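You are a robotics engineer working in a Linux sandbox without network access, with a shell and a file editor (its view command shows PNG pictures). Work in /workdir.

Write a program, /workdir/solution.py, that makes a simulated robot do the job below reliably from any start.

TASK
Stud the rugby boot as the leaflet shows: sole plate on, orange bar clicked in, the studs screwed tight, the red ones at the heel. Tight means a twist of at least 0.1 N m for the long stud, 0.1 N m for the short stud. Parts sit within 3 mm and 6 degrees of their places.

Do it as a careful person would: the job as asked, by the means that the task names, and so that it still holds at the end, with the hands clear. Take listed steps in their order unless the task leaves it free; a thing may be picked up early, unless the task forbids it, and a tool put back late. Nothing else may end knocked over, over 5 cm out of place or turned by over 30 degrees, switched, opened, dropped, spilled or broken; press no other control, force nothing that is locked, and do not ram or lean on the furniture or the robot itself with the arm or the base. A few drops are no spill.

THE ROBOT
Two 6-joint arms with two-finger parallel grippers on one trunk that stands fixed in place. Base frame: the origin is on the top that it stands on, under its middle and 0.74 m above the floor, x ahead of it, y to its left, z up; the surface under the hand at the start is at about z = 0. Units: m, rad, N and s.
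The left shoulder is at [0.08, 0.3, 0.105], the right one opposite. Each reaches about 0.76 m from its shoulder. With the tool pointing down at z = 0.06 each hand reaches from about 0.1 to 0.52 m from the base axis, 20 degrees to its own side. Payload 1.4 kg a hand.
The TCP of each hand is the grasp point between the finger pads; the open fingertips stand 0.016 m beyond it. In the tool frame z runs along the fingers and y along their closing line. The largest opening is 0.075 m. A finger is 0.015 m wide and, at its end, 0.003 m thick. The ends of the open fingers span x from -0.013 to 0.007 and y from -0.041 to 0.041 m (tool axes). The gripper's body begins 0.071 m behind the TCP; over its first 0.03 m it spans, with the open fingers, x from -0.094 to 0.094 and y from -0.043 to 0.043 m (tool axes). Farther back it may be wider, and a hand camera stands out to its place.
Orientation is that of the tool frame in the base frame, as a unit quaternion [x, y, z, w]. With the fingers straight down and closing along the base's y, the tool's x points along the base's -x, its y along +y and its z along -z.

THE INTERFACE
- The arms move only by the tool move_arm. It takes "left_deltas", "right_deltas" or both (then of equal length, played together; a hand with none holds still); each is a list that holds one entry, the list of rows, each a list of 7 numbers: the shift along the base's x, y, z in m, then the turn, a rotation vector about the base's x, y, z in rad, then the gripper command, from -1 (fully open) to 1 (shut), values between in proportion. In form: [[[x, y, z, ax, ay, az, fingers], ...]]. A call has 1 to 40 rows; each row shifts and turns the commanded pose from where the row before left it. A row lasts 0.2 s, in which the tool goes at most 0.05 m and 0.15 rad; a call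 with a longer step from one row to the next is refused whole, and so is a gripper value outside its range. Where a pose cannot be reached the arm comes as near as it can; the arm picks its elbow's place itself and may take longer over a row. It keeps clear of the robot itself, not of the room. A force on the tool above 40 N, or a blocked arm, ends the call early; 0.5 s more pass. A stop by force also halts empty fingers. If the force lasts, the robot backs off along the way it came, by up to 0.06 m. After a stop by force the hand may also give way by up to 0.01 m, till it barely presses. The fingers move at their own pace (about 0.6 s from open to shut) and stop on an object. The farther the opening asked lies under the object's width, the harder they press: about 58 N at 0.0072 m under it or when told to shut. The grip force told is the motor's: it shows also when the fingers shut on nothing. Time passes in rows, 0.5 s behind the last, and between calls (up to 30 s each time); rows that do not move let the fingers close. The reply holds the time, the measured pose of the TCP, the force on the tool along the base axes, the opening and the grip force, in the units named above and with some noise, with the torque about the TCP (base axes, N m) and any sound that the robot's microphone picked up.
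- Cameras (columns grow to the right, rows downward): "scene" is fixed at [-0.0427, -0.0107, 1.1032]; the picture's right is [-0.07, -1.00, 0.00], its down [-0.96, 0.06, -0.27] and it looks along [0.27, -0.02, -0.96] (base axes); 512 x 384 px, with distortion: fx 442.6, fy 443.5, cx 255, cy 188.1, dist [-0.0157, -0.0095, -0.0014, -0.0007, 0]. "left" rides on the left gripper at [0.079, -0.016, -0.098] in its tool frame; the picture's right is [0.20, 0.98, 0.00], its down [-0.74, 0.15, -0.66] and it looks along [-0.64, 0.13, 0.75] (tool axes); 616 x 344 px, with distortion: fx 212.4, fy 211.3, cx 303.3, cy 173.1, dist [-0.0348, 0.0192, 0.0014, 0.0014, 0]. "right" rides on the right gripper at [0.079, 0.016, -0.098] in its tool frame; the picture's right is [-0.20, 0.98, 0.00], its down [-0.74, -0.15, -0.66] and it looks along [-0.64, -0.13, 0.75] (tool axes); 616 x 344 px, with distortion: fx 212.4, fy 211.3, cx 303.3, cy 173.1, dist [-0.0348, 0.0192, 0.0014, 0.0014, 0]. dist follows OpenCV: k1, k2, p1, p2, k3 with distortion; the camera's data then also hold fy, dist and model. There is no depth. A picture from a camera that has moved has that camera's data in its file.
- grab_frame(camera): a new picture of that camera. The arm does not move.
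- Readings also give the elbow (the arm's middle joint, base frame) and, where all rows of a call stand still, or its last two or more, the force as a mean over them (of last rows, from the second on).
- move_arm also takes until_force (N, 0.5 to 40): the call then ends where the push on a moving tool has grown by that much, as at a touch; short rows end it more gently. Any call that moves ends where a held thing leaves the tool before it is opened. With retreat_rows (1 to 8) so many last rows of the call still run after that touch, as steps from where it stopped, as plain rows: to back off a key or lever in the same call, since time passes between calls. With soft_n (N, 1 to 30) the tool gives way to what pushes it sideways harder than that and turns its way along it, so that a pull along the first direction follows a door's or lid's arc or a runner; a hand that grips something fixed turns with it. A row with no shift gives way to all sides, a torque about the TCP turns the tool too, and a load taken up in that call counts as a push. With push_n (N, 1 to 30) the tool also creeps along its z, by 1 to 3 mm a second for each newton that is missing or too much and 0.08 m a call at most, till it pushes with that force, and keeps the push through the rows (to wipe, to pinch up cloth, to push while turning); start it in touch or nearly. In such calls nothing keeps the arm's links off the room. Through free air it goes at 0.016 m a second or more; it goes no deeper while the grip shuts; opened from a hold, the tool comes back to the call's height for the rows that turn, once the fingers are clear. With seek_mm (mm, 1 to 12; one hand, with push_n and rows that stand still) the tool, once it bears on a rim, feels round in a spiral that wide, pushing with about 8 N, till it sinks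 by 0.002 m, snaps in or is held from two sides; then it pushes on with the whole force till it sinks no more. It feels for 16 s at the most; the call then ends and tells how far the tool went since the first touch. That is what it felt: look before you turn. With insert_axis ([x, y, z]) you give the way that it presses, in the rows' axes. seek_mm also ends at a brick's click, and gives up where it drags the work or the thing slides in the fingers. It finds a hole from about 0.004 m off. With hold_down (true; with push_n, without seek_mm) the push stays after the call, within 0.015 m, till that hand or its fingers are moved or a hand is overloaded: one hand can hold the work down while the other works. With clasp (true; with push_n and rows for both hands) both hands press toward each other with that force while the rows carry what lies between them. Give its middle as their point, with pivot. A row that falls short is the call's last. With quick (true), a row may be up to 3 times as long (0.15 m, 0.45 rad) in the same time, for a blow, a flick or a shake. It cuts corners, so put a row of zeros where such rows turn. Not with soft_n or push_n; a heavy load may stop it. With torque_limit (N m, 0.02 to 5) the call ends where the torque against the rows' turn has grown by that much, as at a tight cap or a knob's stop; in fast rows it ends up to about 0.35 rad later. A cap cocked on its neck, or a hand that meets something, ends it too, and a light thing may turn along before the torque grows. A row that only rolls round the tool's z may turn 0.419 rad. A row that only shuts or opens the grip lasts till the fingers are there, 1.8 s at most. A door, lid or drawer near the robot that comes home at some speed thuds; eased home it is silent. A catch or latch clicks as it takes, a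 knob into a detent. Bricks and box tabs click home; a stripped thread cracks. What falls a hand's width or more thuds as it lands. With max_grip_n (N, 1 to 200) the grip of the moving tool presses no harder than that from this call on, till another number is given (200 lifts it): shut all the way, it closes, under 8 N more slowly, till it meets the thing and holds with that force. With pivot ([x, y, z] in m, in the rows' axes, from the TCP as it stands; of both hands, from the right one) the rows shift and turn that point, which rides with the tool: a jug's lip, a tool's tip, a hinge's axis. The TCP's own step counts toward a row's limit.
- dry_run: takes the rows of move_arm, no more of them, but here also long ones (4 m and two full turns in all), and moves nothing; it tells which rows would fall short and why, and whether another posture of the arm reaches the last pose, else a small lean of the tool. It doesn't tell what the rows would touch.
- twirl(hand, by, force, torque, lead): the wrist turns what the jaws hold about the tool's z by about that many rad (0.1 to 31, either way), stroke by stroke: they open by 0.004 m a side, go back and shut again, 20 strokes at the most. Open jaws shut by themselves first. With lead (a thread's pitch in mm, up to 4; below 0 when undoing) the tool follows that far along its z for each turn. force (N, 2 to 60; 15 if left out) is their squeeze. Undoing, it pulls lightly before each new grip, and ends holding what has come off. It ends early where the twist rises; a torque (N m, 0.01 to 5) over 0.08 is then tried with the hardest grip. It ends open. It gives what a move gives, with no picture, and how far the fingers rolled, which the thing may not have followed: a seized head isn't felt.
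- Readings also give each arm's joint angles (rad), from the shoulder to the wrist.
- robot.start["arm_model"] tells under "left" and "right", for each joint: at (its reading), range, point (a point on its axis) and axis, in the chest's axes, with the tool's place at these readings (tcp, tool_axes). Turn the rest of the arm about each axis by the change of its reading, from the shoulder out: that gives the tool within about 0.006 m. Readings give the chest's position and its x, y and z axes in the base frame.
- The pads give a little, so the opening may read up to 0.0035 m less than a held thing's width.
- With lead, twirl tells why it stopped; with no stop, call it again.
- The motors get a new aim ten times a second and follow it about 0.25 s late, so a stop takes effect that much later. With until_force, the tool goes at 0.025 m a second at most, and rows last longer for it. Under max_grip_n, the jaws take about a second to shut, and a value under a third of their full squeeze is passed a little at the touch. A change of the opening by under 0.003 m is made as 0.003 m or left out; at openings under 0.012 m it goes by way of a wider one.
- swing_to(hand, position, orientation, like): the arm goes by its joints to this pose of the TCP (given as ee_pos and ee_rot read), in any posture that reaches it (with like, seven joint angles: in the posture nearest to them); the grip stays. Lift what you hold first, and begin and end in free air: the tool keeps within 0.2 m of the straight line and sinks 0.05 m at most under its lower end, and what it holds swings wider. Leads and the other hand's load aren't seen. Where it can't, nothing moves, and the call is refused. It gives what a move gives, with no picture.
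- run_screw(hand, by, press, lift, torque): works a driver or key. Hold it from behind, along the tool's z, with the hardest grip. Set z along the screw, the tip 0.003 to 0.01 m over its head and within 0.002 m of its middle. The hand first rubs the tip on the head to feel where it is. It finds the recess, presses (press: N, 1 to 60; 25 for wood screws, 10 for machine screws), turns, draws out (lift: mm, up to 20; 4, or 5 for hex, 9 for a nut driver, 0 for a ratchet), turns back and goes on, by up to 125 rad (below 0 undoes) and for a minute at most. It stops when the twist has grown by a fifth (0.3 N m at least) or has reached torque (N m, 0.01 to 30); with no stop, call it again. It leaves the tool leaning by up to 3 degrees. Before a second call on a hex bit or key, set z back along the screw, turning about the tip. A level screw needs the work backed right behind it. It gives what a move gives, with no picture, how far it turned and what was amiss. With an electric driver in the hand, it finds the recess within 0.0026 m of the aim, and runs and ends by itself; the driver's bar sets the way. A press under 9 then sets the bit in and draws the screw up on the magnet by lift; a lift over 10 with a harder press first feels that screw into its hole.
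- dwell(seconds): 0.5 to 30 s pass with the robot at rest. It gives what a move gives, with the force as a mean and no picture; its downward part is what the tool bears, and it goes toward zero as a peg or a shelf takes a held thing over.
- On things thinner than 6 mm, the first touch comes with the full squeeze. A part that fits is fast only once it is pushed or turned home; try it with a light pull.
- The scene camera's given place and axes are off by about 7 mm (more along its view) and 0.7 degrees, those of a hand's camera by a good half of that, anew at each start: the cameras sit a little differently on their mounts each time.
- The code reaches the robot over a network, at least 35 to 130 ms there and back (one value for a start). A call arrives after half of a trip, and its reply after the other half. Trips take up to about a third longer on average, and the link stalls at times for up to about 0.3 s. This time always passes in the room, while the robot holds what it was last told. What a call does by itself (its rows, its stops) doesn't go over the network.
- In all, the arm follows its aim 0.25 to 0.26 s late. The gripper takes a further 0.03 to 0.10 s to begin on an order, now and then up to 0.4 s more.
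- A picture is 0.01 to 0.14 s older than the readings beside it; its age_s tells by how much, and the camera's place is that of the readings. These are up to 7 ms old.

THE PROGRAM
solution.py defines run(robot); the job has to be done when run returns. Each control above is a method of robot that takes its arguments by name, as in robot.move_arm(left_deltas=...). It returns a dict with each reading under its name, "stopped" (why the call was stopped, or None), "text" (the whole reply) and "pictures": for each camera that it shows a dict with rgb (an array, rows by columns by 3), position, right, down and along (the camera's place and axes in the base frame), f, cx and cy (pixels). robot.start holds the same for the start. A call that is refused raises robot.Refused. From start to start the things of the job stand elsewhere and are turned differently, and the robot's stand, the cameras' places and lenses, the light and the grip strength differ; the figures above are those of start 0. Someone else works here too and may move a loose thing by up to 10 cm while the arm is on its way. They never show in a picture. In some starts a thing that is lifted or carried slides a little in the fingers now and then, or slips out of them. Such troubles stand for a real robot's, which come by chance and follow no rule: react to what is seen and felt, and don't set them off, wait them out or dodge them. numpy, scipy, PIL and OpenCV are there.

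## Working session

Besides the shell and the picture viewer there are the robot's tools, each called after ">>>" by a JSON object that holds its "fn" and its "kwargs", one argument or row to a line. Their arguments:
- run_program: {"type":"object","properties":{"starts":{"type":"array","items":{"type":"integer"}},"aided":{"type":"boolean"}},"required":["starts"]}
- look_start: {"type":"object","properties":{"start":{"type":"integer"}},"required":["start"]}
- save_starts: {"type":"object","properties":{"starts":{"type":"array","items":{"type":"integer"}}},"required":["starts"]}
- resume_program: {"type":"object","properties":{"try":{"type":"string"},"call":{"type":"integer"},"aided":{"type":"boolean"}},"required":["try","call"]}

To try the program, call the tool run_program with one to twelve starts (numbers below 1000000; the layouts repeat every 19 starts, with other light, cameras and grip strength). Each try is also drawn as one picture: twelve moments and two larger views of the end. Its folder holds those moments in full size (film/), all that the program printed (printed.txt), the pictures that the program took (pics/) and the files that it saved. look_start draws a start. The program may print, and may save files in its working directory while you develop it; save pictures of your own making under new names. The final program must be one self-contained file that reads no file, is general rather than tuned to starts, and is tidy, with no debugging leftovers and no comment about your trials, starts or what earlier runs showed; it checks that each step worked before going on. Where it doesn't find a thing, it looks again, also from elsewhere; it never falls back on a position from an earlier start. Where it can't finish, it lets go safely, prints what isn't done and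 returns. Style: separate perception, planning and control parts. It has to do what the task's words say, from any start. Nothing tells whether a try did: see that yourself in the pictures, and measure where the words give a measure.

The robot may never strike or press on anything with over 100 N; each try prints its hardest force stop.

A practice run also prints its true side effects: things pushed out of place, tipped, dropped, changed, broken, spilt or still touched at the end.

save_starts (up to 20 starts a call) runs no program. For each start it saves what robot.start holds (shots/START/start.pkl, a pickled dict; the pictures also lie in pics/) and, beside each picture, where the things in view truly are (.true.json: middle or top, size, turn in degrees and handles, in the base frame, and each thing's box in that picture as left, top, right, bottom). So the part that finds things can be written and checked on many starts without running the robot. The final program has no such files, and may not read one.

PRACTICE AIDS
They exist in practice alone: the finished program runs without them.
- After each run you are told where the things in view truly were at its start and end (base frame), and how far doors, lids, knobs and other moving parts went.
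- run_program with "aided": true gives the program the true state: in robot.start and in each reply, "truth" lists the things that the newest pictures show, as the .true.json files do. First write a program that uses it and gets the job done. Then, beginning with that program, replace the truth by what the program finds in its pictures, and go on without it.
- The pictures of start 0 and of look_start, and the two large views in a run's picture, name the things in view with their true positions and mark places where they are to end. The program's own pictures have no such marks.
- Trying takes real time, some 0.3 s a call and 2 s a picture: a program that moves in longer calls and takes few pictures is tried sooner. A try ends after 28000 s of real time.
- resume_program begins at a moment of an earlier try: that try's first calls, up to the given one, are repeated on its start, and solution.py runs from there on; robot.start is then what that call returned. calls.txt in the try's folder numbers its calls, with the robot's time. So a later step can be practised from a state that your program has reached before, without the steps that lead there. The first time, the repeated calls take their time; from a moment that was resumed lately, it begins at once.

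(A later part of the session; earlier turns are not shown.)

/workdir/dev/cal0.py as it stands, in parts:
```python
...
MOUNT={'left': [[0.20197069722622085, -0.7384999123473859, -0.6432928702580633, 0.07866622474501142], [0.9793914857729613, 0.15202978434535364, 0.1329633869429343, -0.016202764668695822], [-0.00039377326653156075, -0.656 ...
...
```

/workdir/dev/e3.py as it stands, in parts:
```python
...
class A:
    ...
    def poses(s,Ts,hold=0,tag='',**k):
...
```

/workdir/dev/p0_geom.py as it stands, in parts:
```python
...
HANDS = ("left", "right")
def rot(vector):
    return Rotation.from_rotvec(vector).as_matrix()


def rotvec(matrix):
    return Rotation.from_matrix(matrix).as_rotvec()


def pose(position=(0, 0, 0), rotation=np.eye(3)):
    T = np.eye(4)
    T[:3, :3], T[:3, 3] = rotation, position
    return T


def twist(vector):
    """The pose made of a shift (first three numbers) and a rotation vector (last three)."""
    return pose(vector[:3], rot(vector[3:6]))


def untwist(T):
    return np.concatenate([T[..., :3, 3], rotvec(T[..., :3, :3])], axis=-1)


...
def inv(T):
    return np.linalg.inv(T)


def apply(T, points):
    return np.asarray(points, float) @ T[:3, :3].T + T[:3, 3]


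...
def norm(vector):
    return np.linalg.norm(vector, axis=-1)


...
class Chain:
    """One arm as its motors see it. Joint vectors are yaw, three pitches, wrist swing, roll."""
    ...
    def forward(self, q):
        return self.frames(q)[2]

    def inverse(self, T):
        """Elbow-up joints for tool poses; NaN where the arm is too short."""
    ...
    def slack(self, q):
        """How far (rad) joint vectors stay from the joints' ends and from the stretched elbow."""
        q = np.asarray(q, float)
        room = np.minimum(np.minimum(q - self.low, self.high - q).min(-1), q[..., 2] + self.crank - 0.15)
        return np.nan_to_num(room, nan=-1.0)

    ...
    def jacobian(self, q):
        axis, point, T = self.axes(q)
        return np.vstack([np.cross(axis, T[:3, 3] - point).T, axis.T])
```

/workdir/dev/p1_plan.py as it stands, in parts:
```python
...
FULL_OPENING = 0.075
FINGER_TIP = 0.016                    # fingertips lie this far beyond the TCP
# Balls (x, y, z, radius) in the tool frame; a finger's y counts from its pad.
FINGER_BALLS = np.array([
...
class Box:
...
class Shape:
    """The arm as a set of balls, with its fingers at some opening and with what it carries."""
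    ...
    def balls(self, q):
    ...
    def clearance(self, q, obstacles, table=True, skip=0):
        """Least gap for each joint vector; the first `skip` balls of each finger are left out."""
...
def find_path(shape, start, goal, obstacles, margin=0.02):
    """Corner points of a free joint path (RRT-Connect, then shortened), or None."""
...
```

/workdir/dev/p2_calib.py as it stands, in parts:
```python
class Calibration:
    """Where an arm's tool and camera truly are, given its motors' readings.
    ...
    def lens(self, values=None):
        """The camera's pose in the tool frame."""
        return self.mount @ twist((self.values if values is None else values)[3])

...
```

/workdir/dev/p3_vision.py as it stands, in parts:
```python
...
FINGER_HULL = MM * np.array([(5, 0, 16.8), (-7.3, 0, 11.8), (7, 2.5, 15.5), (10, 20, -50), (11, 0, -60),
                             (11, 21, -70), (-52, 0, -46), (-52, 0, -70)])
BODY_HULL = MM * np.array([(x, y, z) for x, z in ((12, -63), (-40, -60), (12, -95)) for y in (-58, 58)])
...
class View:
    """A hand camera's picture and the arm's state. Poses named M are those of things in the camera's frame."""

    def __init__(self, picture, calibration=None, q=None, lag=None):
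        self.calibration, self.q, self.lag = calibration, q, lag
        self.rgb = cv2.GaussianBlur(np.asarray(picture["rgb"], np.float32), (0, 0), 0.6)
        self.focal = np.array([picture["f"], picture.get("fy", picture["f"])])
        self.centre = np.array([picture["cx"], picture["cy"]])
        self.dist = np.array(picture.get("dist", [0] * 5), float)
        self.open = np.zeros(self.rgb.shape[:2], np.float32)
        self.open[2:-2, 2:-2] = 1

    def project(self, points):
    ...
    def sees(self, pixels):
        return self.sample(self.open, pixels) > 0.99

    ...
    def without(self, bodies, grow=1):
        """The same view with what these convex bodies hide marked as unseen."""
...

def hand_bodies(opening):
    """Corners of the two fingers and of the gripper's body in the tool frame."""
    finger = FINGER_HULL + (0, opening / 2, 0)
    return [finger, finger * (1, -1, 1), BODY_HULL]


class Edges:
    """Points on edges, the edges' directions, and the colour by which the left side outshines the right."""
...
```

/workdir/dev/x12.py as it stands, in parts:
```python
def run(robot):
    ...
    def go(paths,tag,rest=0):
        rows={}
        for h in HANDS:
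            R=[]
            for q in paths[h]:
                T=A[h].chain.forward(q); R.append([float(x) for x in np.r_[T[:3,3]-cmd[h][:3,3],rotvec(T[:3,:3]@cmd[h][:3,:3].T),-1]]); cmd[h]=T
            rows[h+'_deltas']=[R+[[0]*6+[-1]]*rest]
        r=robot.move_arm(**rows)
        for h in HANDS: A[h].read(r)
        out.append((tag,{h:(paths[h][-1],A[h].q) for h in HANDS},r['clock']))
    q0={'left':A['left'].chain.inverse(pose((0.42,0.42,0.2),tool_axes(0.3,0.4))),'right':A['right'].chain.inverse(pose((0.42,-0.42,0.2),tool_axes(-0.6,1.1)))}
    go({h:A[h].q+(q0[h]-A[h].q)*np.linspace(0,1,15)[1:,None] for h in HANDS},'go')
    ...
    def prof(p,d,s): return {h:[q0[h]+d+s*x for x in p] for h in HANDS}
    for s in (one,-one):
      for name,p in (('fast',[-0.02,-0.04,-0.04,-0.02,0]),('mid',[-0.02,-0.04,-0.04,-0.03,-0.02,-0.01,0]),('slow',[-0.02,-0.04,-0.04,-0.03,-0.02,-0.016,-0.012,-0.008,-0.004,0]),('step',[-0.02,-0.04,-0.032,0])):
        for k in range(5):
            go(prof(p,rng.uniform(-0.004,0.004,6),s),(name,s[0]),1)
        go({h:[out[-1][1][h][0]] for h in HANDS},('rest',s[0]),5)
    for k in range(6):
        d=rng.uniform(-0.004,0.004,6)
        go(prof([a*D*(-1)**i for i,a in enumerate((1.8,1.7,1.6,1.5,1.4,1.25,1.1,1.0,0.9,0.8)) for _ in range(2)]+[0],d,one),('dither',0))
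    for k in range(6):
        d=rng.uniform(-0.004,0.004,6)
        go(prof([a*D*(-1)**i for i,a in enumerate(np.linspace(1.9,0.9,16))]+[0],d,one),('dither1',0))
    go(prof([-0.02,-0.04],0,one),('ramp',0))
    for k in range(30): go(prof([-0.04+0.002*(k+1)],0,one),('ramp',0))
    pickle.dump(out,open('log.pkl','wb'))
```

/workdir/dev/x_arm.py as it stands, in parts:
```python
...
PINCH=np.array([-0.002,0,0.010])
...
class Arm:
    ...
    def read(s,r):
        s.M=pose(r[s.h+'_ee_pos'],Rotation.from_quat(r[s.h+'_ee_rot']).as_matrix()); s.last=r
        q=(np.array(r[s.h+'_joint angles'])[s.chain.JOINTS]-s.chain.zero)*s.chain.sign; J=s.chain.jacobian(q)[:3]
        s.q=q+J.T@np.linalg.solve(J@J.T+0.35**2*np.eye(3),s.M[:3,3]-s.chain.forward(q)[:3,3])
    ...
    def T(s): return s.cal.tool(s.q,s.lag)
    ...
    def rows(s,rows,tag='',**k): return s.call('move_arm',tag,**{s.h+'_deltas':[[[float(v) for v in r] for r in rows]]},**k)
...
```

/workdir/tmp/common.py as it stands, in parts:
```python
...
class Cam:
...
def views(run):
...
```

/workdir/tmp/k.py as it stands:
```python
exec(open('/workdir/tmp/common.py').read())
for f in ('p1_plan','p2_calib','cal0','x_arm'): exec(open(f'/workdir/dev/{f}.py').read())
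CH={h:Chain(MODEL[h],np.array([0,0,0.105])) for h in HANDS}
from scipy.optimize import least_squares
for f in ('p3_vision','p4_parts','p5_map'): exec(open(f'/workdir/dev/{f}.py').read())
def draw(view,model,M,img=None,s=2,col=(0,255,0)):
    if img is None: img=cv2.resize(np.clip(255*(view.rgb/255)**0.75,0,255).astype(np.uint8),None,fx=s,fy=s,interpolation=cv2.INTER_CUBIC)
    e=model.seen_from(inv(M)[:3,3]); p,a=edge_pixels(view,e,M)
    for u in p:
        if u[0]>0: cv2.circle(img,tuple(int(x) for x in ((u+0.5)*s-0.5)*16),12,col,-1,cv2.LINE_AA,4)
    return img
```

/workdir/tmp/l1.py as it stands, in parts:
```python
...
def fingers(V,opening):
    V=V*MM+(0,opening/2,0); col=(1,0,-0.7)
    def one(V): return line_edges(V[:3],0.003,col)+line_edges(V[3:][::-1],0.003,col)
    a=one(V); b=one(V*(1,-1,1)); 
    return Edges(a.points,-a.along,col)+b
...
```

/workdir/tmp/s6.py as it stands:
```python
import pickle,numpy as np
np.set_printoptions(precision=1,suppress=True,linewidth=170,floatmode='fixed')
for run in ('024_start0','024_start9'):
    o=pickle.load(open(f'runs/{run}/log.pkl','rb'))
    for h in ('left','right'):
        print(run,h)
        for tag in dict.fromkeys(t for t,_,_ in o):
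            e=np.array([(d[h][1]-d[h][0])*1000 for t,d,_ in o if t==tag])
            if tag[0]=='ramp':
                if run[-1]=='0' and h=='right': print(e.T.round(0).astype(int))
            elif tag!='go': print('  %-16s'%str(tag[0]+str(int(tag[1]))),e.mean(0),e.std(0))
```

```bash
cd /workdir && python - <<'E'
s=open('dev/x12.py').read()
s=s.replace("R.append([float(x) for x in np.r_[T[:3,3]-cmd[h][:3,3],rotvec(T[:3,:3]@cmd[h][:3,:3].T),-1]]); cmd[h]=T","d=np.r_[T[:3,3]-cmd[h][:3,3],rotvec(T[:3,:3]@cmd[h][:3,:3].T)]; n=int(max(1,np.ceil(norm(d[:3])/0.049),np.ceil(norm(d[3:])/0.149))); R+=[[float(x) for x in np.r_[d/n,-1]]]*n; cmd[h]=T")
s=s.replace("        r=robot.move_arm(**rows)","        n=max(len(v[0]) for v in rows.values()); rows={k:[v[0]+[[0]*6+[-1]]*(n-len(v[0]))] for k,v in rows.items()}\n        r=robot.move_arm(**rows)")
s=s.replace("r['clock']))\n","r['clock'])); pickle.dump(out,open('log.pkl','wb'))\n")
s=s.replace("a*D*(-1)**i","a*D*np.array([1,1,-1,1,1,1])*(-1)**i")
open('dev/x12.py','w').write(s)
E
./mkx dev/x12.py; sed -i "s/('024_start0','024_start9')/('025_start9',)/; s/run\[-1\]=='0' and //" tmp/s6.py
```

```text
(no output)
```

>>> {"fn": "run_program", "kwargs": {
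  "starts": [9],
  "aided": true
}}

```text
start 9: the program ran to its end; ended at 180 s after 92 calls; force stops 0; side effects: none; picture: runs/025_start9/film.png
truly, at the start (base frame, m): sole plate middle [0.291, 0.404, 0.015], turned -7.0 degrees; torsion bar middle [0.319, 0.226, 0.007], turned 96.0 degrees; long stud middle [0.541, -0.187, 0.009], turned -54.0 degrees; long stud middle [0.205, -0.254, 0.009], turned 99.0 degrees; short stud middle [0.293, -0.23, 0.02], turned -90.0 degrees; short stud middle [0.347, -0.23, 0.02], turned -90.0 degrees; short stud middle [0.452, -0.301, 0.009], turned 2.0 degrees; stud holder middle [0.32, -0.23, 0.008], turned -90.0 degrees; sole plate rest middle [0.291, 0.407, 0.006], turned -7.0 degrees; leaflet middle [0.728, 0.129, 0.133], turned -92.0 degrees
truly, at the end (base frame, m): sole plate middle [0.291, 0.404, 0.015], turned -7.0 degrees; torsion bar middle [0.319, 0.226, 0.007], turned 96.0 degrees; long stud middle [0.541, -0.187, 0.009], turned -54.0 degrees; long stud middle [0.205, -0.254, 0.009], turned 99.0 degrees; short stud middle [0.293, -0.23, 0.02], turned -90.0 degrees; short stud middle [0.347, -0.23, 0.02], turned -90.0 degrees; short stud middle [0.452, -0.301, 0.009], turned 2.0 degrees; sole plate rest middle [0.291, 0.407, 0.006], turned -7.0 degrees; stud holder middle [0.32, -0.23, 0.008], turned -90.0 degrees; leaflet middle [0.728, 0.129, 0.133], turned -92.0 degrees
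```

```bash
cd /workdir && python tmp/s6.py
```

```text
025_start9 left
  fast1            [ -4.8 -16.8  -8.8 -13.4  -8.2 -13.0] [1.3 2.5 4.6 5.4 2.0 2.0]
  rest1            [ -5.3 -14.1  -8.0 -10.0  -8.4 -11.1] [1.9 4.5 4.5 4.2 2.7 1.0]
  mid1             [ -6.8 -14.5 -11.2  -9.5  -8.8 -13.4] [2.4 2.3 3.6 3.5 1.8 0.6]
  slow1            [ -6.5 -19.3  -4.7 -14.8  -9.7 -13.0] [1.6 1.0 1.4 2.3 2.0 2.2]
  step1            [ -3.6 -15.2 -13.1 -10.9 -10.2 -12.9] [0.8 1.0 5.6 3.6 1.7 2.2]
  fast-1           [ 6.7 17.1 12.6 13.6  9.9 10.7] [2.4 1.8 8.2 3.8 3.1 2.5]
  rest-1           [ 6.7 19.1 11.9 13.2 10.5  8.7] [1.0 1.3 2.8 2.0 1.8 1.9]
  mid-1            [ 9.0 20.7 11.7 13.5  8.7 10.5] [1.4 1.2 1.2 3.2 2.4 1.6]
  slow-1           [ 8.9 19.4 14.1 12.2  9.1  9.5] [0.8 2.6 2.2 1.1 1.6 1.8]
  step-1           [ 6.9 19.3 12.0 16.2  9.3  9.0] [2.1 1.1 4.7 5.0 2.7 2.0]
  dither0          [ 0.8  3.1  2.4  1.4 -2.3 -2.7] [1.2 1.4 5.8 3.1 0.3 0.7]
  dither10         [ 1.2  5.4  4.2  0.9 -1.1 -0.3] [0.9 2.0 3.4 2.3 0.8 1.3]
025_start9 right
  fast1            [ -8.9 -12.4  -7.8 -17.1  -9.5  -9.8] [2.1 3.3 2.5 1.0 4.2 2.1]
  rest1            [ -9.2 -13.4  -9.3 -15.7  -7.4  -8.1] [1.5 3.4 2.5 2.8 0.8 0.5]
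  mid1             [ -6.6 -13.1  -9.3 -14.4  -9.5  -9.2] [2.2 2.6 1.3 3.0 1.6 2.1]
  slow1            [ -9.1 -12.5 -12.3 -14.0 -10.9  -9.0] [1.2 2.2 1.3 2.5 2.0 1.9]
  step1            [-11.4 -11.7  -9.0 -18.5  -5.4  -7.9] [3.3 2.4 2.3 3.6 3.1 2.1]
  fast-1           [ 2.2 12.1 19.2 17.4 21.1 11.2] [2.8 2.9 2.0 2.9 2.3 1.6]
  rest-1           [-0.4 13.7 19.1 12.5 22.1 11.6] [2.0 2.0 3.3 2.6 1.2 1.3]
  mid-1            [ 3.0 14.6 20.4 11.8 20.8 12.5] [2.2 2.0 3.4 3.4 2.5 2.2]
  slow-1           [ 6.2 16.1 18.3 12.3 15.2  9.7] [2.1 3.1 3.4 0.8 3.0 1.8]
  step-1           [ 0.8 12.3 18.1 15.4 21.2 13.0] [1.5 2.7 4.3 4.5 2.4 1.1]
  dither0          [-2.0 -1.9  5.3 -0.4  5.5  1.0] [1.4 1.9 2.0 1.7 2.2 1.2]
  dither10         [-0.8  0.6  2.0  1.3  2.8  0.3] [0.9 1.5 2.6 2.3 1.3 0.6]
[[  7   5   3   4   2   0   0  -2  -2  -4  -6  -5  -5  -3  -5  -6  -8  -5  -6  -5  -4  -5  -6  -6  -5  -5  -3  -5  -6  -6  -5]
 [  9   7   5   3   1  -1  -4  -6  -7  -9 -11 -13 -15 -14 -12 -12 -13 -14 -13 -13 -15 -10 -12 -14 -17 -16 -16 -15 -17 -16 -18]
 [ 18  16  14  12  11   9   7   5   4   1  -1  -2  -3  -5  -7  -8 -10 -11 -11 -13 -10 -11 -14  -8  -8 -10  -8  -9  -9 -10  -9]
 [ 17  13   8   6   4   2   0  -2  -4  -6  -8 -10 -12 -14 -11 -13 -14 -15 -15 -16 -16 -13 -13 -15 -17 -15 -16 -14 -16 -14 -15]
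 [ 18   6   4   2   0  -2  -4  -6  -8 -10 -12 -14 -13 -15 -12 -14  -9 -11  -8 -10 -10 -12 -12 -16 -14 -13 -15 -13 -15 -14 -16]
 [ 14   5   3   1   0  -2  -4  -6  -8 -10 -12  -8  -7  -9  -7  -8 -10 -10 -10 -10 -11 -13  -9 -11 -10  -8 -10 -11  -7  -6  -8]]
```

```bash
cd /workdir
cat > tmp/s7.py <<'E'
exec(open('/workdir/tmp/k.py').read())
np.set_printoptions(precision=5)
L,V=views('005_start0'); print(L[3][3].keys() if 0 else [ (r['pictures']['left']['position'],r['pictures']['left']['right'],r['pictures']['left']['age_s']) for n,t,k,r in L if n=='grab_frame' and k['camera']=='left'][:2]); print([r['text'] for n,t,k,r in L if n=='grab_frame'][0])
for h in HANDS:
    ch=CH[h]; vs=[v for v in V if v.h==h]; Q=np.array([(np.array(v.last[h+'_joint angles'])[ch.JOINTS]-ch.zero)*ch.sign for v in vs]); C=np.array([v.T for v in vs])
    Ms=inv(ch.forward(Q))@C; t=untwist(Ms); m=np.median(t,0); print(h,m,t.std(0)*1000)
    e=(ch.inverse(C@inv(twist(m)))-Q)*1000; print(e.mean(0),e.std(0),np.median(abs(e),0),abs(e).max(0))
    P=np.array([v.last[h+'_ee_pos'] for v in vs]); e=((C@inv(twist(m)))[:,:3,3]-P)*1000; print(e.mean(0),e.std(0),np.median(abs(e),0)); e=(ch.forward(Q)[:,:3,3]-P)*1000; print(e.mean(0),e.std(0))
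for s in (0,5,7):
    st=pickle.load(open(f'shots/{s}/start.pkl','rb'))
    for h in HANDS:
        ch=Chain(st['arm_model'][h],np.array(st['chest position'])); q=(np.array(st[h+'_joint angles'])[ch.JOINTS]-ch.zero)*ch.sign
        print(s,st['chest position'],ch.base,ch.shoulder,ch.upper,ch.fore,ch.neck,ch.crank,ch.tcp,untwist(inv(ch.forward(q))@Cam(st['pictures'][h]).T))
E
python tmp/s7.py
```

```text
[(array([0.3114, 0.1489, 0.3752]), array([-0.8007,  0.0861, -0.5929]), 0.032), (array([0.3093, 0.1333, 0.3814]), array([-0.9946, -0.0558, -0.0868]), 0.049)]
taken
left [ 0.07866 -0.01619 -0.09765 -0.59998 -0.48807  1.30491] [0.33676 0.43868 0.26529 1.56046 1.45183 1.5855 ]
[-0.34285 -0.82497  1.9832  -0.51173  0.99869  0.53308] [0.98908 0.92245 1.53168 1.56724 1.08047 1.77617] [0.76698 0.80048 2.08266 1.06504 1.12673 1.31358] [2.96576 3.33633 6.62187 3.83426 3.77435 4.24633]
[-0.31287  0.03462 -0.25037] [0.1986  0.24997 0.2891 ] [0.25572 0.17379 0.29798]
[-0.0026  -0.07184  0.02028] [0.19459 0.23613 0.31827]
right [ 0.07861  0.01623 -0.09778 -0.51497 -0.63216  1.69069] [0.22806 0.26616 0.22864 1.33179 1.88798 1.47865]
[ 0.15799 -0.23081  0.69656 -0.94622  0.76015 -0.41338] [0.73831 0.94599 0.9163  0.90498 0.99069 1.564  ] [0.58471 0.6413  0.94203 0.90538 0.96382 1.27118] [1.68657 3.37726 2.8887  3.31283 3.09197 3.60117]
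[-0.03461  0.11074  0.00395] [0.19898 0.19545 0.18166] [0.15131 0.16199 0.08237]
[-0.02217 -0.04839  0.04478] [0.20021 0.14514 0.29854]
0 [-0.0, -0.0, 0.1048] [0.06   0.3    0.1048] 0.020000999975001255 0.2640333691032253 0.25222824980560765 0.07406583392157336 -0.2404346673195641 [0.04403 0.      0.16626] [ 0.07881 -0.01606 -0.09789 -0.60117 -0.48859  1.30499]
0 [-0.0, -0.0, 0.1048] [ 0.06   -0.3     0.1048] 0.020000999975001255 0.2640560735904403 0.2522179018230069 0.07400135917996148 -0.24010918572534212 [0.04399 0.      0.16628] [ 0.07849  0.01628 -0.09815 -0.51666 -0.6316   1.6929 ]
5 [0.0002, 0.0001, 0.1051] [0.0602 0.3001 0.1051] 0.020000999975001262 0.2640333691032253 0.2522183379534486 0.07409348517835633 -0.24034266594832387 [0.04403 0.      0.1663 ] [ 0.07827 -0.01642 -0.09722 -0.59898 -0.4874   1.30114]
5 [0.0002, 0.0001, 0.1051] [ 0.0602 -0.2999  0.1051] 0.020000999975001262 0.2640534415606053 0.2523093339533835 0.0739876069921991 -0.23986450445301033 [ 0.04394 -0.       0.1663 ] [ 0.07883  0.01608 -0.09749 -0.51326 -0.63174  1.69245]
7 [-0.0, -0.0001, 0.1051] [0.06   0.2999 0.1051] 0.020000999975001255 0.26405972809196027 0.2521415872084572 0.07403721720096566 -0.24011305360838398 [ 0.04396 -0.       0.16626] [ 0.0787  -0.01611 -0.09718 -0.60035 -0.48782  1.30482]
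7 [-0.0, -0.0001, 0.1051] [ 0.06   -0.3001  0.1051] 0.020000999975001255 0.26402291567210595 0.2522749690318086 0.07397840466086383 -0.23990505136215567 [ 0.04405 -0.       0.1663 ] [ 0.07838  0.01619 -0.09747 -0.517   -0.63298  1.68795]
```

```bash
cd /workdir && cat > dev/p6_arm.py <<'E'

# ======================================================================================
# Control: one arm
# ======================================================================================


class Trouble(Exception):
    """A step did not go as planned; it may be tried again."""


class Arm:
    """Moves one arm by joint paths. Its joints are soft and stick, so each aim leads its joint a little."""

    FRICTION = np.array([0.006, 0.014, 0.013, 0.012, 0.011, 0.010])       # rad
    STIFFNESS = np.array([80, 80, 80, 10, 5, 5])                           # N m / rad
    MOUNTS = {"left": (0.07864, -0.0162, -0.0977, -0.6, -0.4881, 1.3049),
              "right": (0.07864, 0.0162, -0.0977, -0.515, -0.6322, 1.6907)}

    def __init__(self, robot, hand):
        self.robot, self.hand = robot, hand
        self.chain = Chain(robot.start["arm_model"][hand], np.array(robot.start["chest position"]))
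        self.calibration = Calibration(self.chain, twist(np.array(self.MOUNTS[hand])))
        self.friction, self.offset = self.FRICTION.copy(), np.zeros(6)
        self.q, self.lag = None, np.zeros(6)
        self.read(robot.start)
        self.aim, self.fingers, self.load = self.q.copy(), 1 - 2 * self.opening / FULL_OPENING, ()

    def read(self, reply):
        q = (np.array(reply[self.hand + "_joint angles"])[self.chain.JOINTS] - self.chain.zero) * self.chain.sign
        J = self.chain.jacobian(q)[:3]
        miss = reply[self.hand + "_ee_pos"] - self.chain.forward(q)[:3, 3]
        q = q + J.T @ np.linalg.solve(J @ J.T + 0.35 ** 2 * np.eye(3), miss)
        if self.q is not None:
            self.lag = np.clip(self.lag + (abs(q - self.q) > 0.0012) * (q - self.q) / 0.003, -1, 1)
        self.q, self.opening, self.reply = q, reply[self.hand + "_opening"], reply

    @property
    def tool(self):
        return self.calibration.tool(self.q, self.lag)

    def shape(self, opening=None, load=None):
        return Shape(self.chain, self.calibration.lens()[:3, 3], self.opening if opening is None else opening,
                     self.load if load is None else load)

    def motors(self, T):
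        return self.calibration.motors(T)

    def look(self):
        picture = self.robot.grab_frame(camera=self.hand)["pictures"][self.hand]
        return View(picture, self.calibration, self.q, self.lag, self.opening)

    def play(self, aims, rest=1, fingers=None, **options):
        """Send joint aims as rows, then `rest` still rows. Returns why the robot stopped early, or None."""
        rows, last = [], self.chain.forward(self.aim)
        for k, aim in enumerate(aims):
            T = self.chain.forward(aim)
            step = np.r_[T[:3, 3] - last[:3, 3], rotvec(T[:3, :3] @ last[:3, :3].T)]
            count = int(max(1, np.ceil(norm(step[:3]) / 0.049), np.ceil(norm(step[3:]) / 0.148)))
            self.fingers = self.fingers if fingers is None else fingers[k]
            rows += [[*map(float, step / count), float(self.fingers)]] * count
            self.aim, last = aim, T
        rows += [[0.0] * 6 + [float(self.fingers)]] * rest
        for first in range(0, len(rows), 40):
            self.read(self.robot.move_arm(**{self.hand + "_deltas": [rows[first:first + 40]]}, **options))
            if self.reply["stopped"]:
                self.aim, self.offset = self.q.copy(), np.zeros(6)
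                return self.reply["stopped"]
        return None

    def leading(self, path):
        """The aims that take the joints along a path, and the way that each joint goes last."""
        aims, reached, way = [], self.q, np.zeros(6)
        for q in path:
            moves = abs(q - reached) > 0.0008
            reached, way = np.where(moves, q, reached), np.where(moves, np.sign(q - reached), way)
            aims.append(reached + self.offset + way * self.friction)
        return np.array(aims), way

    def drive(self, path, touching=False, rest=1, **options):
        """Go along a joint path, one point a row."""
        if not (self.chain.slack(path) > -0.002).all() and self.chain.slack(path).min() < self.chain.slack(self.q):
            raise Trouble("the arm does not reach there")
        aims, way = self.leading(path)
        stopped = self.play(aims, rest, **options)
        if stopped and not options:
            raise Trouble(stopped)
        if not touching and not stopped:
            short = np.clip(path[-1] - self.q, -0.012, 0.012) * abs(way)
            self.offset += 0.3 * short
            self.friction = np.clip(self.friction + 0.2 * short * way, 0.4 * self.FRICTION, 2 * self.FRICTION)
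        return stopped

    def follow(self, poses, **options):
        """Take the tool through these true poses."""
        path, lag, last = [], self.lag, self.motors(self.tool)
        for q in self.motors(poses):
            lag, last = np.clip(lag + (q - last) / 0.003, -1, 1), q
            path.append(q - self.calibration.values[2] * lag)
        return self.drive(np.array(path), **options)

    def line(self, T, step=0.012, point=PINCH, **options):
        return self.follow(between(self.tool, T, step, point), **options)

    def travel(self, goal, obstacles, step=0.035):
        """Go to a joint vector by a free path."""
        corners = find_path(self.shape(), self.q, goal, obstacles)
        if corners is None:
            raise Trouble("no free path")
        self.drive(paced(self.chain, [self.q, *corners], step), rest=2)

    def grip(self, opening, rest=1, **options):
        self.fingers = float(np.clip(1 - 2 * opening / FULL_OPENING, -1, 1))
        self.play([], rest, **options)
        return self.opening
E
cat >> dev/p1_plan.py <<'E'


def paced(chain, corners, step):
    """Points along a joint path, a row apart; they come closer at its ends and corners."""
    path = []
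    for a, b in zip(corners, corners[1:]):
        T = chain.forward(a + (b - a) * np.linspace(0, 1, 9)[:, None])
        moves = untwist(inv(T[:-1]) @ T[1:])
        rows = 8 * max(norm(moves[:, :3]).max(), norm(moves[:, 3:]).max() * min(0.27, step / 0.1)) / step
        pace = np.r_[0.5, np.ones(max(int(np.ceil(rows - 1.25)), 0)), 0.5, 0.25]
        path += list(a + (b - a) * (np.cumsum(pace) / pace.sum())[:, None])
    return np.array(path)


def at(point, rotation, spot=PINCH):
    """The tool's pose with this rotation that brings `spot` (tool frame) to a point."""
    return pose(np.asarray(point) - rotation @ spot, rotation)


def between(A, B, step, spot=PINCH):
    """Tool poses from A to B that take `spot` along a straight line."""
    a, b, turn = apply(A, spot), apply(B, spot), rotvec(B[:3, :3] @ A[:3, :3].T)
    count = int(max(1, np.ceil(norm(b - a) / step), np.ceil(norm(turn) / min(6 * step, 0.13))))
    return np.array([at(a + (b - a) * s, rot(turn * s) @ A[:3, :3], spot) for s in np.arange(1, count + 1) / count])
E
python - <<'E'
s=open('/workdir/dev/p1_plan.py').read()
s=s.replace("FINGER_TIP = 0.016                    # fingertips lie this far beyond the TCP\n","PINCH = np.array([-0.001, 0, 0.009])      # where the fingertips hold a small thing\n")
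open('/workdir/dev/p1_plan.py','w').write(s)
s=open('/workdir/dev/p3_vision.py').read()
s=s.replace('''    def __init__(self, picture, calibration=None, q=None, lag=None):
        self.calibration, self.q, self.lag = calibration, q, lag
''','''    def __init__(self, picture, calibration=None, q=None, lag=None, opening=None):
        self.calibration, self.q, self.lag, self.opening = calibration, q, lag, opening
''')
s=s.replace('''

def hand_bodies(opening):
    """Corners of the two fingers and of the gripper's body in the tool frame."""
    finger = FINGER_HULL + (0, opening / 2, 0)
    return [finger, finger * (1, -1, 1), BODY_HULL]
''','''
    def past_hand(self, grow=2):
        finger = FINGER_HULL + (0, self.opening / 2, 0)
        to_lens = inv(self.calibration.lens())
        return self.without([apply(to_lens, body) for body in (finger, finger * (1, -1, 1), BODY_HULL)], grow)
''')
open('/workdir/dev/p3_vision.py','w').write(s)
E
cat > tmp/s8.py <<'E'
exec(open('/workdir/tmp/k.py').read())
ch=CH['right']; M=np.array(MOUNT['right']); sh=Shape(ch,M[:3,3],0.075)
for q in ([0,-0.5,1.55,1.48,0,0],[0,-0.3,1.2,1.48,0,0],[0,-0.2,1.2,1.48,0,0],[0,-0.4,1.35,1.48,0,0],[0,-0.1,0.95,1.48,0,0],[0,0,0.9,1.48,-0.5,1.2],[0,0,0.9,1.48,0.5,-1.2],[0,0,0.9,1.48,0.5,1.2],[0,-0.3,1.25,1.48,0.3,0.6]):
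    q=np.array(q,float); T=ch.forward(q); C=T@M; d=C[:3,:3]@np.array([0,-0.3,1]); print(q,'tcp',T[:3,3],'lean',np.degrees(np.arccos(-T[2,2])).round(),'cam',C[:3,3],'sees',(C[:3,3]-d*C[2,3]/d[2])[:2],'low',(sh.balls(q[None])[0,:sh.hand,2]-sh.radii[:sh.hand]).min().round(3),sh.clearance(q,[]))
E
python tmp/s8.py
```

```text
[ 0.   -0.5   1.55  1.48  0.    0.  ] tcp [ 0.238  -0.3     0.2887] lean 35.0 cam [ 0.1175 -0.2838  0.3236] sees [ 0.6546 -0.3361] low 0.274 [0.0618]
[ 0.   -0.3   1.2   1.48  0.    0.  ] tcp [ 0.2906 -0.3     0.3523] lean 44.0 cam [ 0.1662 -0.2838  0.3688] sees [ 1.0577 -0.3642] low 0.339 [0.0777]
[ 0.   -0.2   1.2   1.48  0.    0.  ] tcp [ 0.3142 -0.3     0.33  ] lean 38.0 cam [ 0.1921 -0.2838  0.3589] sees [ 0.8613 -0.3471] low 0.316 [0.0777]
[ 0.   -0.4   1.35  1.48  0.    0.  ] tcp [ 0.2652 -0.3     0.3288] lean 41.0 cam [ 0.1418 -0.2838  0.3515] sees [ 0.8841 -0.3523] low 0.315 [0.0731]
[ 0.   -0.1   0.95  1.48  0.    0.  ] tcp [ 0.3421 -0.3     0.3772] lean 47.0 cam [ 0.2171 -0.2838  0.3875] sees [ 1.3047 -0.38  ] low 0.365 [0.0789]
[ 0.    0.    0.9   1.48 -0.5   1.2 ] tcp [ 0.3613 -0.4157  0.4124] lean 51.0 cam [ 0.2482 -0.428   0.4678] sees [ 0.9598 -0.5423] low 0.37 [0.1128]
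[ 0.    0.    0.9   1.48  0.5  -1.2 ] tcp [ 0.3613 -0.1843  0.4124] lean 51.0 cam [ 0.2662 -0.1617  0.4927] sees [ 0.8057 -0.1029] low 0.37 [0.1128]
[0.   0.   0.9  1.48 0.5  1.2 ] tcp [ 0.3884 -0.2563  0.3839] lean 51.0 cam [ 0.3199 -0.3623  0.3926] sees [1.093  0.5931] low 0.352 [0.1128]
[ 0.   -0.3   1.25  1.48  0.3   0.6 ] tcp [ 0.2957 -0.2746  0.3429] lean 44.0 cam [ 0.1846 -0.3331  0.3584] sees [0.9727 0.0693] low 0.323 [0.0984]
```

```bash
cd /workdir && cat > tmp/s8.py <<'E'
exec(open('/workdir/tmp/k.py').read())
ch=CH['left']; M=np.array(MOUNT['left']); sh=Shape(ch,M[:3,3],0.075); cal=Calibration(ch,M)
st=pickle.load(open('shots/0/start.pkl','rb')); v=View(st['pictures']['left'],cal,None,None,0.075).past_hand(6)
rng=np.random.default_rng(0); N=30000
Q=np.c_[rng.uniform(-1.6,0.8,N),rng.uniform(-0.6,0.3,N),rng.uniform(0.8,1.8,N),np.full(N,1.45),rng.uniform(-1.2,1.2,N),rng.uniform(-1.95,1.95,N)].round(1); Q[:,3]=1.45
B=sh.balls(Q)[:,:sh.hand]; low=(B[...,2]-sh.radii[:sh.hand]).min(1); ok=(low>0.295)&((B[...,1]).min(1)>0.08); Q=Q[ok]
Q=Q[sh.clearance(Q,[Box(pose(),(-0.1,-0.06,0),(0.07,0.06,1))])>0.05]; print(len(Q))
P=np.array([(x,y,0) for x in np.arange(0.05,0.76,0.05) for y in np.arange(-0.3,0.56,0.05) if np.hypot(x-0.06,y-0.3)>0.1]); w=np.where(P[:,1]<-0.1,0.4,1)
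C=ch.forward(Q)@M; Ci=inv(C); pc=P@Ci[:,:3,:3].transpose(0,2,1)+Ci[:,None,:3,3]; see=v.sees(v.project(pc)); d=norm(pc)
qual=see*np.minimum(1,(0.55/d*C[:,2,3,None]/d)); best=np.zeros(len(P)); sel=[]
import itertools
for rnd in range(4):
    for k in range(3):
        others=[s for j,s in enumerate(sel) if j!=k]; base=qual[others].max(0) if others else best
        sc=(np.maximum(qual,base)*w).sum(1)-2*abs(Q[:,5])-2*abs(Q[:,4]); j=sc.argmax()
        if k<len(sel): sel[k]=j
        else: sel.append(j)
for j in sel: print(Q[j],C[j,:3,3],C[j,:3,2],see[j].mean())
G=qual[sel].max(0)
for x in np.arange(0.75,0.04,-0.05): print('%.2f '%x+''.join((str(int(G[norm(P-(x,y,0)).argmin()]*9.9))) for y in np.arange(0.55,-0.31,-0.05)))
E
python tmp/s8.py
```

```text
10077
[ 0.5  -0.2   1.4   1.45 -0.4   1.8 ] [0.3487 0.3057 0.4479] [ 0.0481  0.3175 -0.947 ] 0.4372623574144487
[ 0.1  -0.3   1.3   1.45 -0.4   1.3 ] [0.2327 0.177  0.4602] [ 0.6054  0.3724 -0.7035] 0.49049429657794674
[-0.2   0.1   1.2   1.45 -0.7   1.9 ] [0.3658 0.1064 0.4611] [ 0.0391 -0.062  -0.9973] 0.5133079847908745
0.75 566665666666665550
0.70 667777557777766650
0.65 677888866888776650
0.60 788899987799887660
0.55 589999998777988766
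0.50 599999999999998776
0.45 999999999999998876
0.40 999999999999998876
0.35 999999999999999876
0.30 999999999999998876
0.25 999999999988998776
0.20 098999999989988766
0.15 778999999899887765
0.10 678889888888877665
0.05 677008887877776655
```

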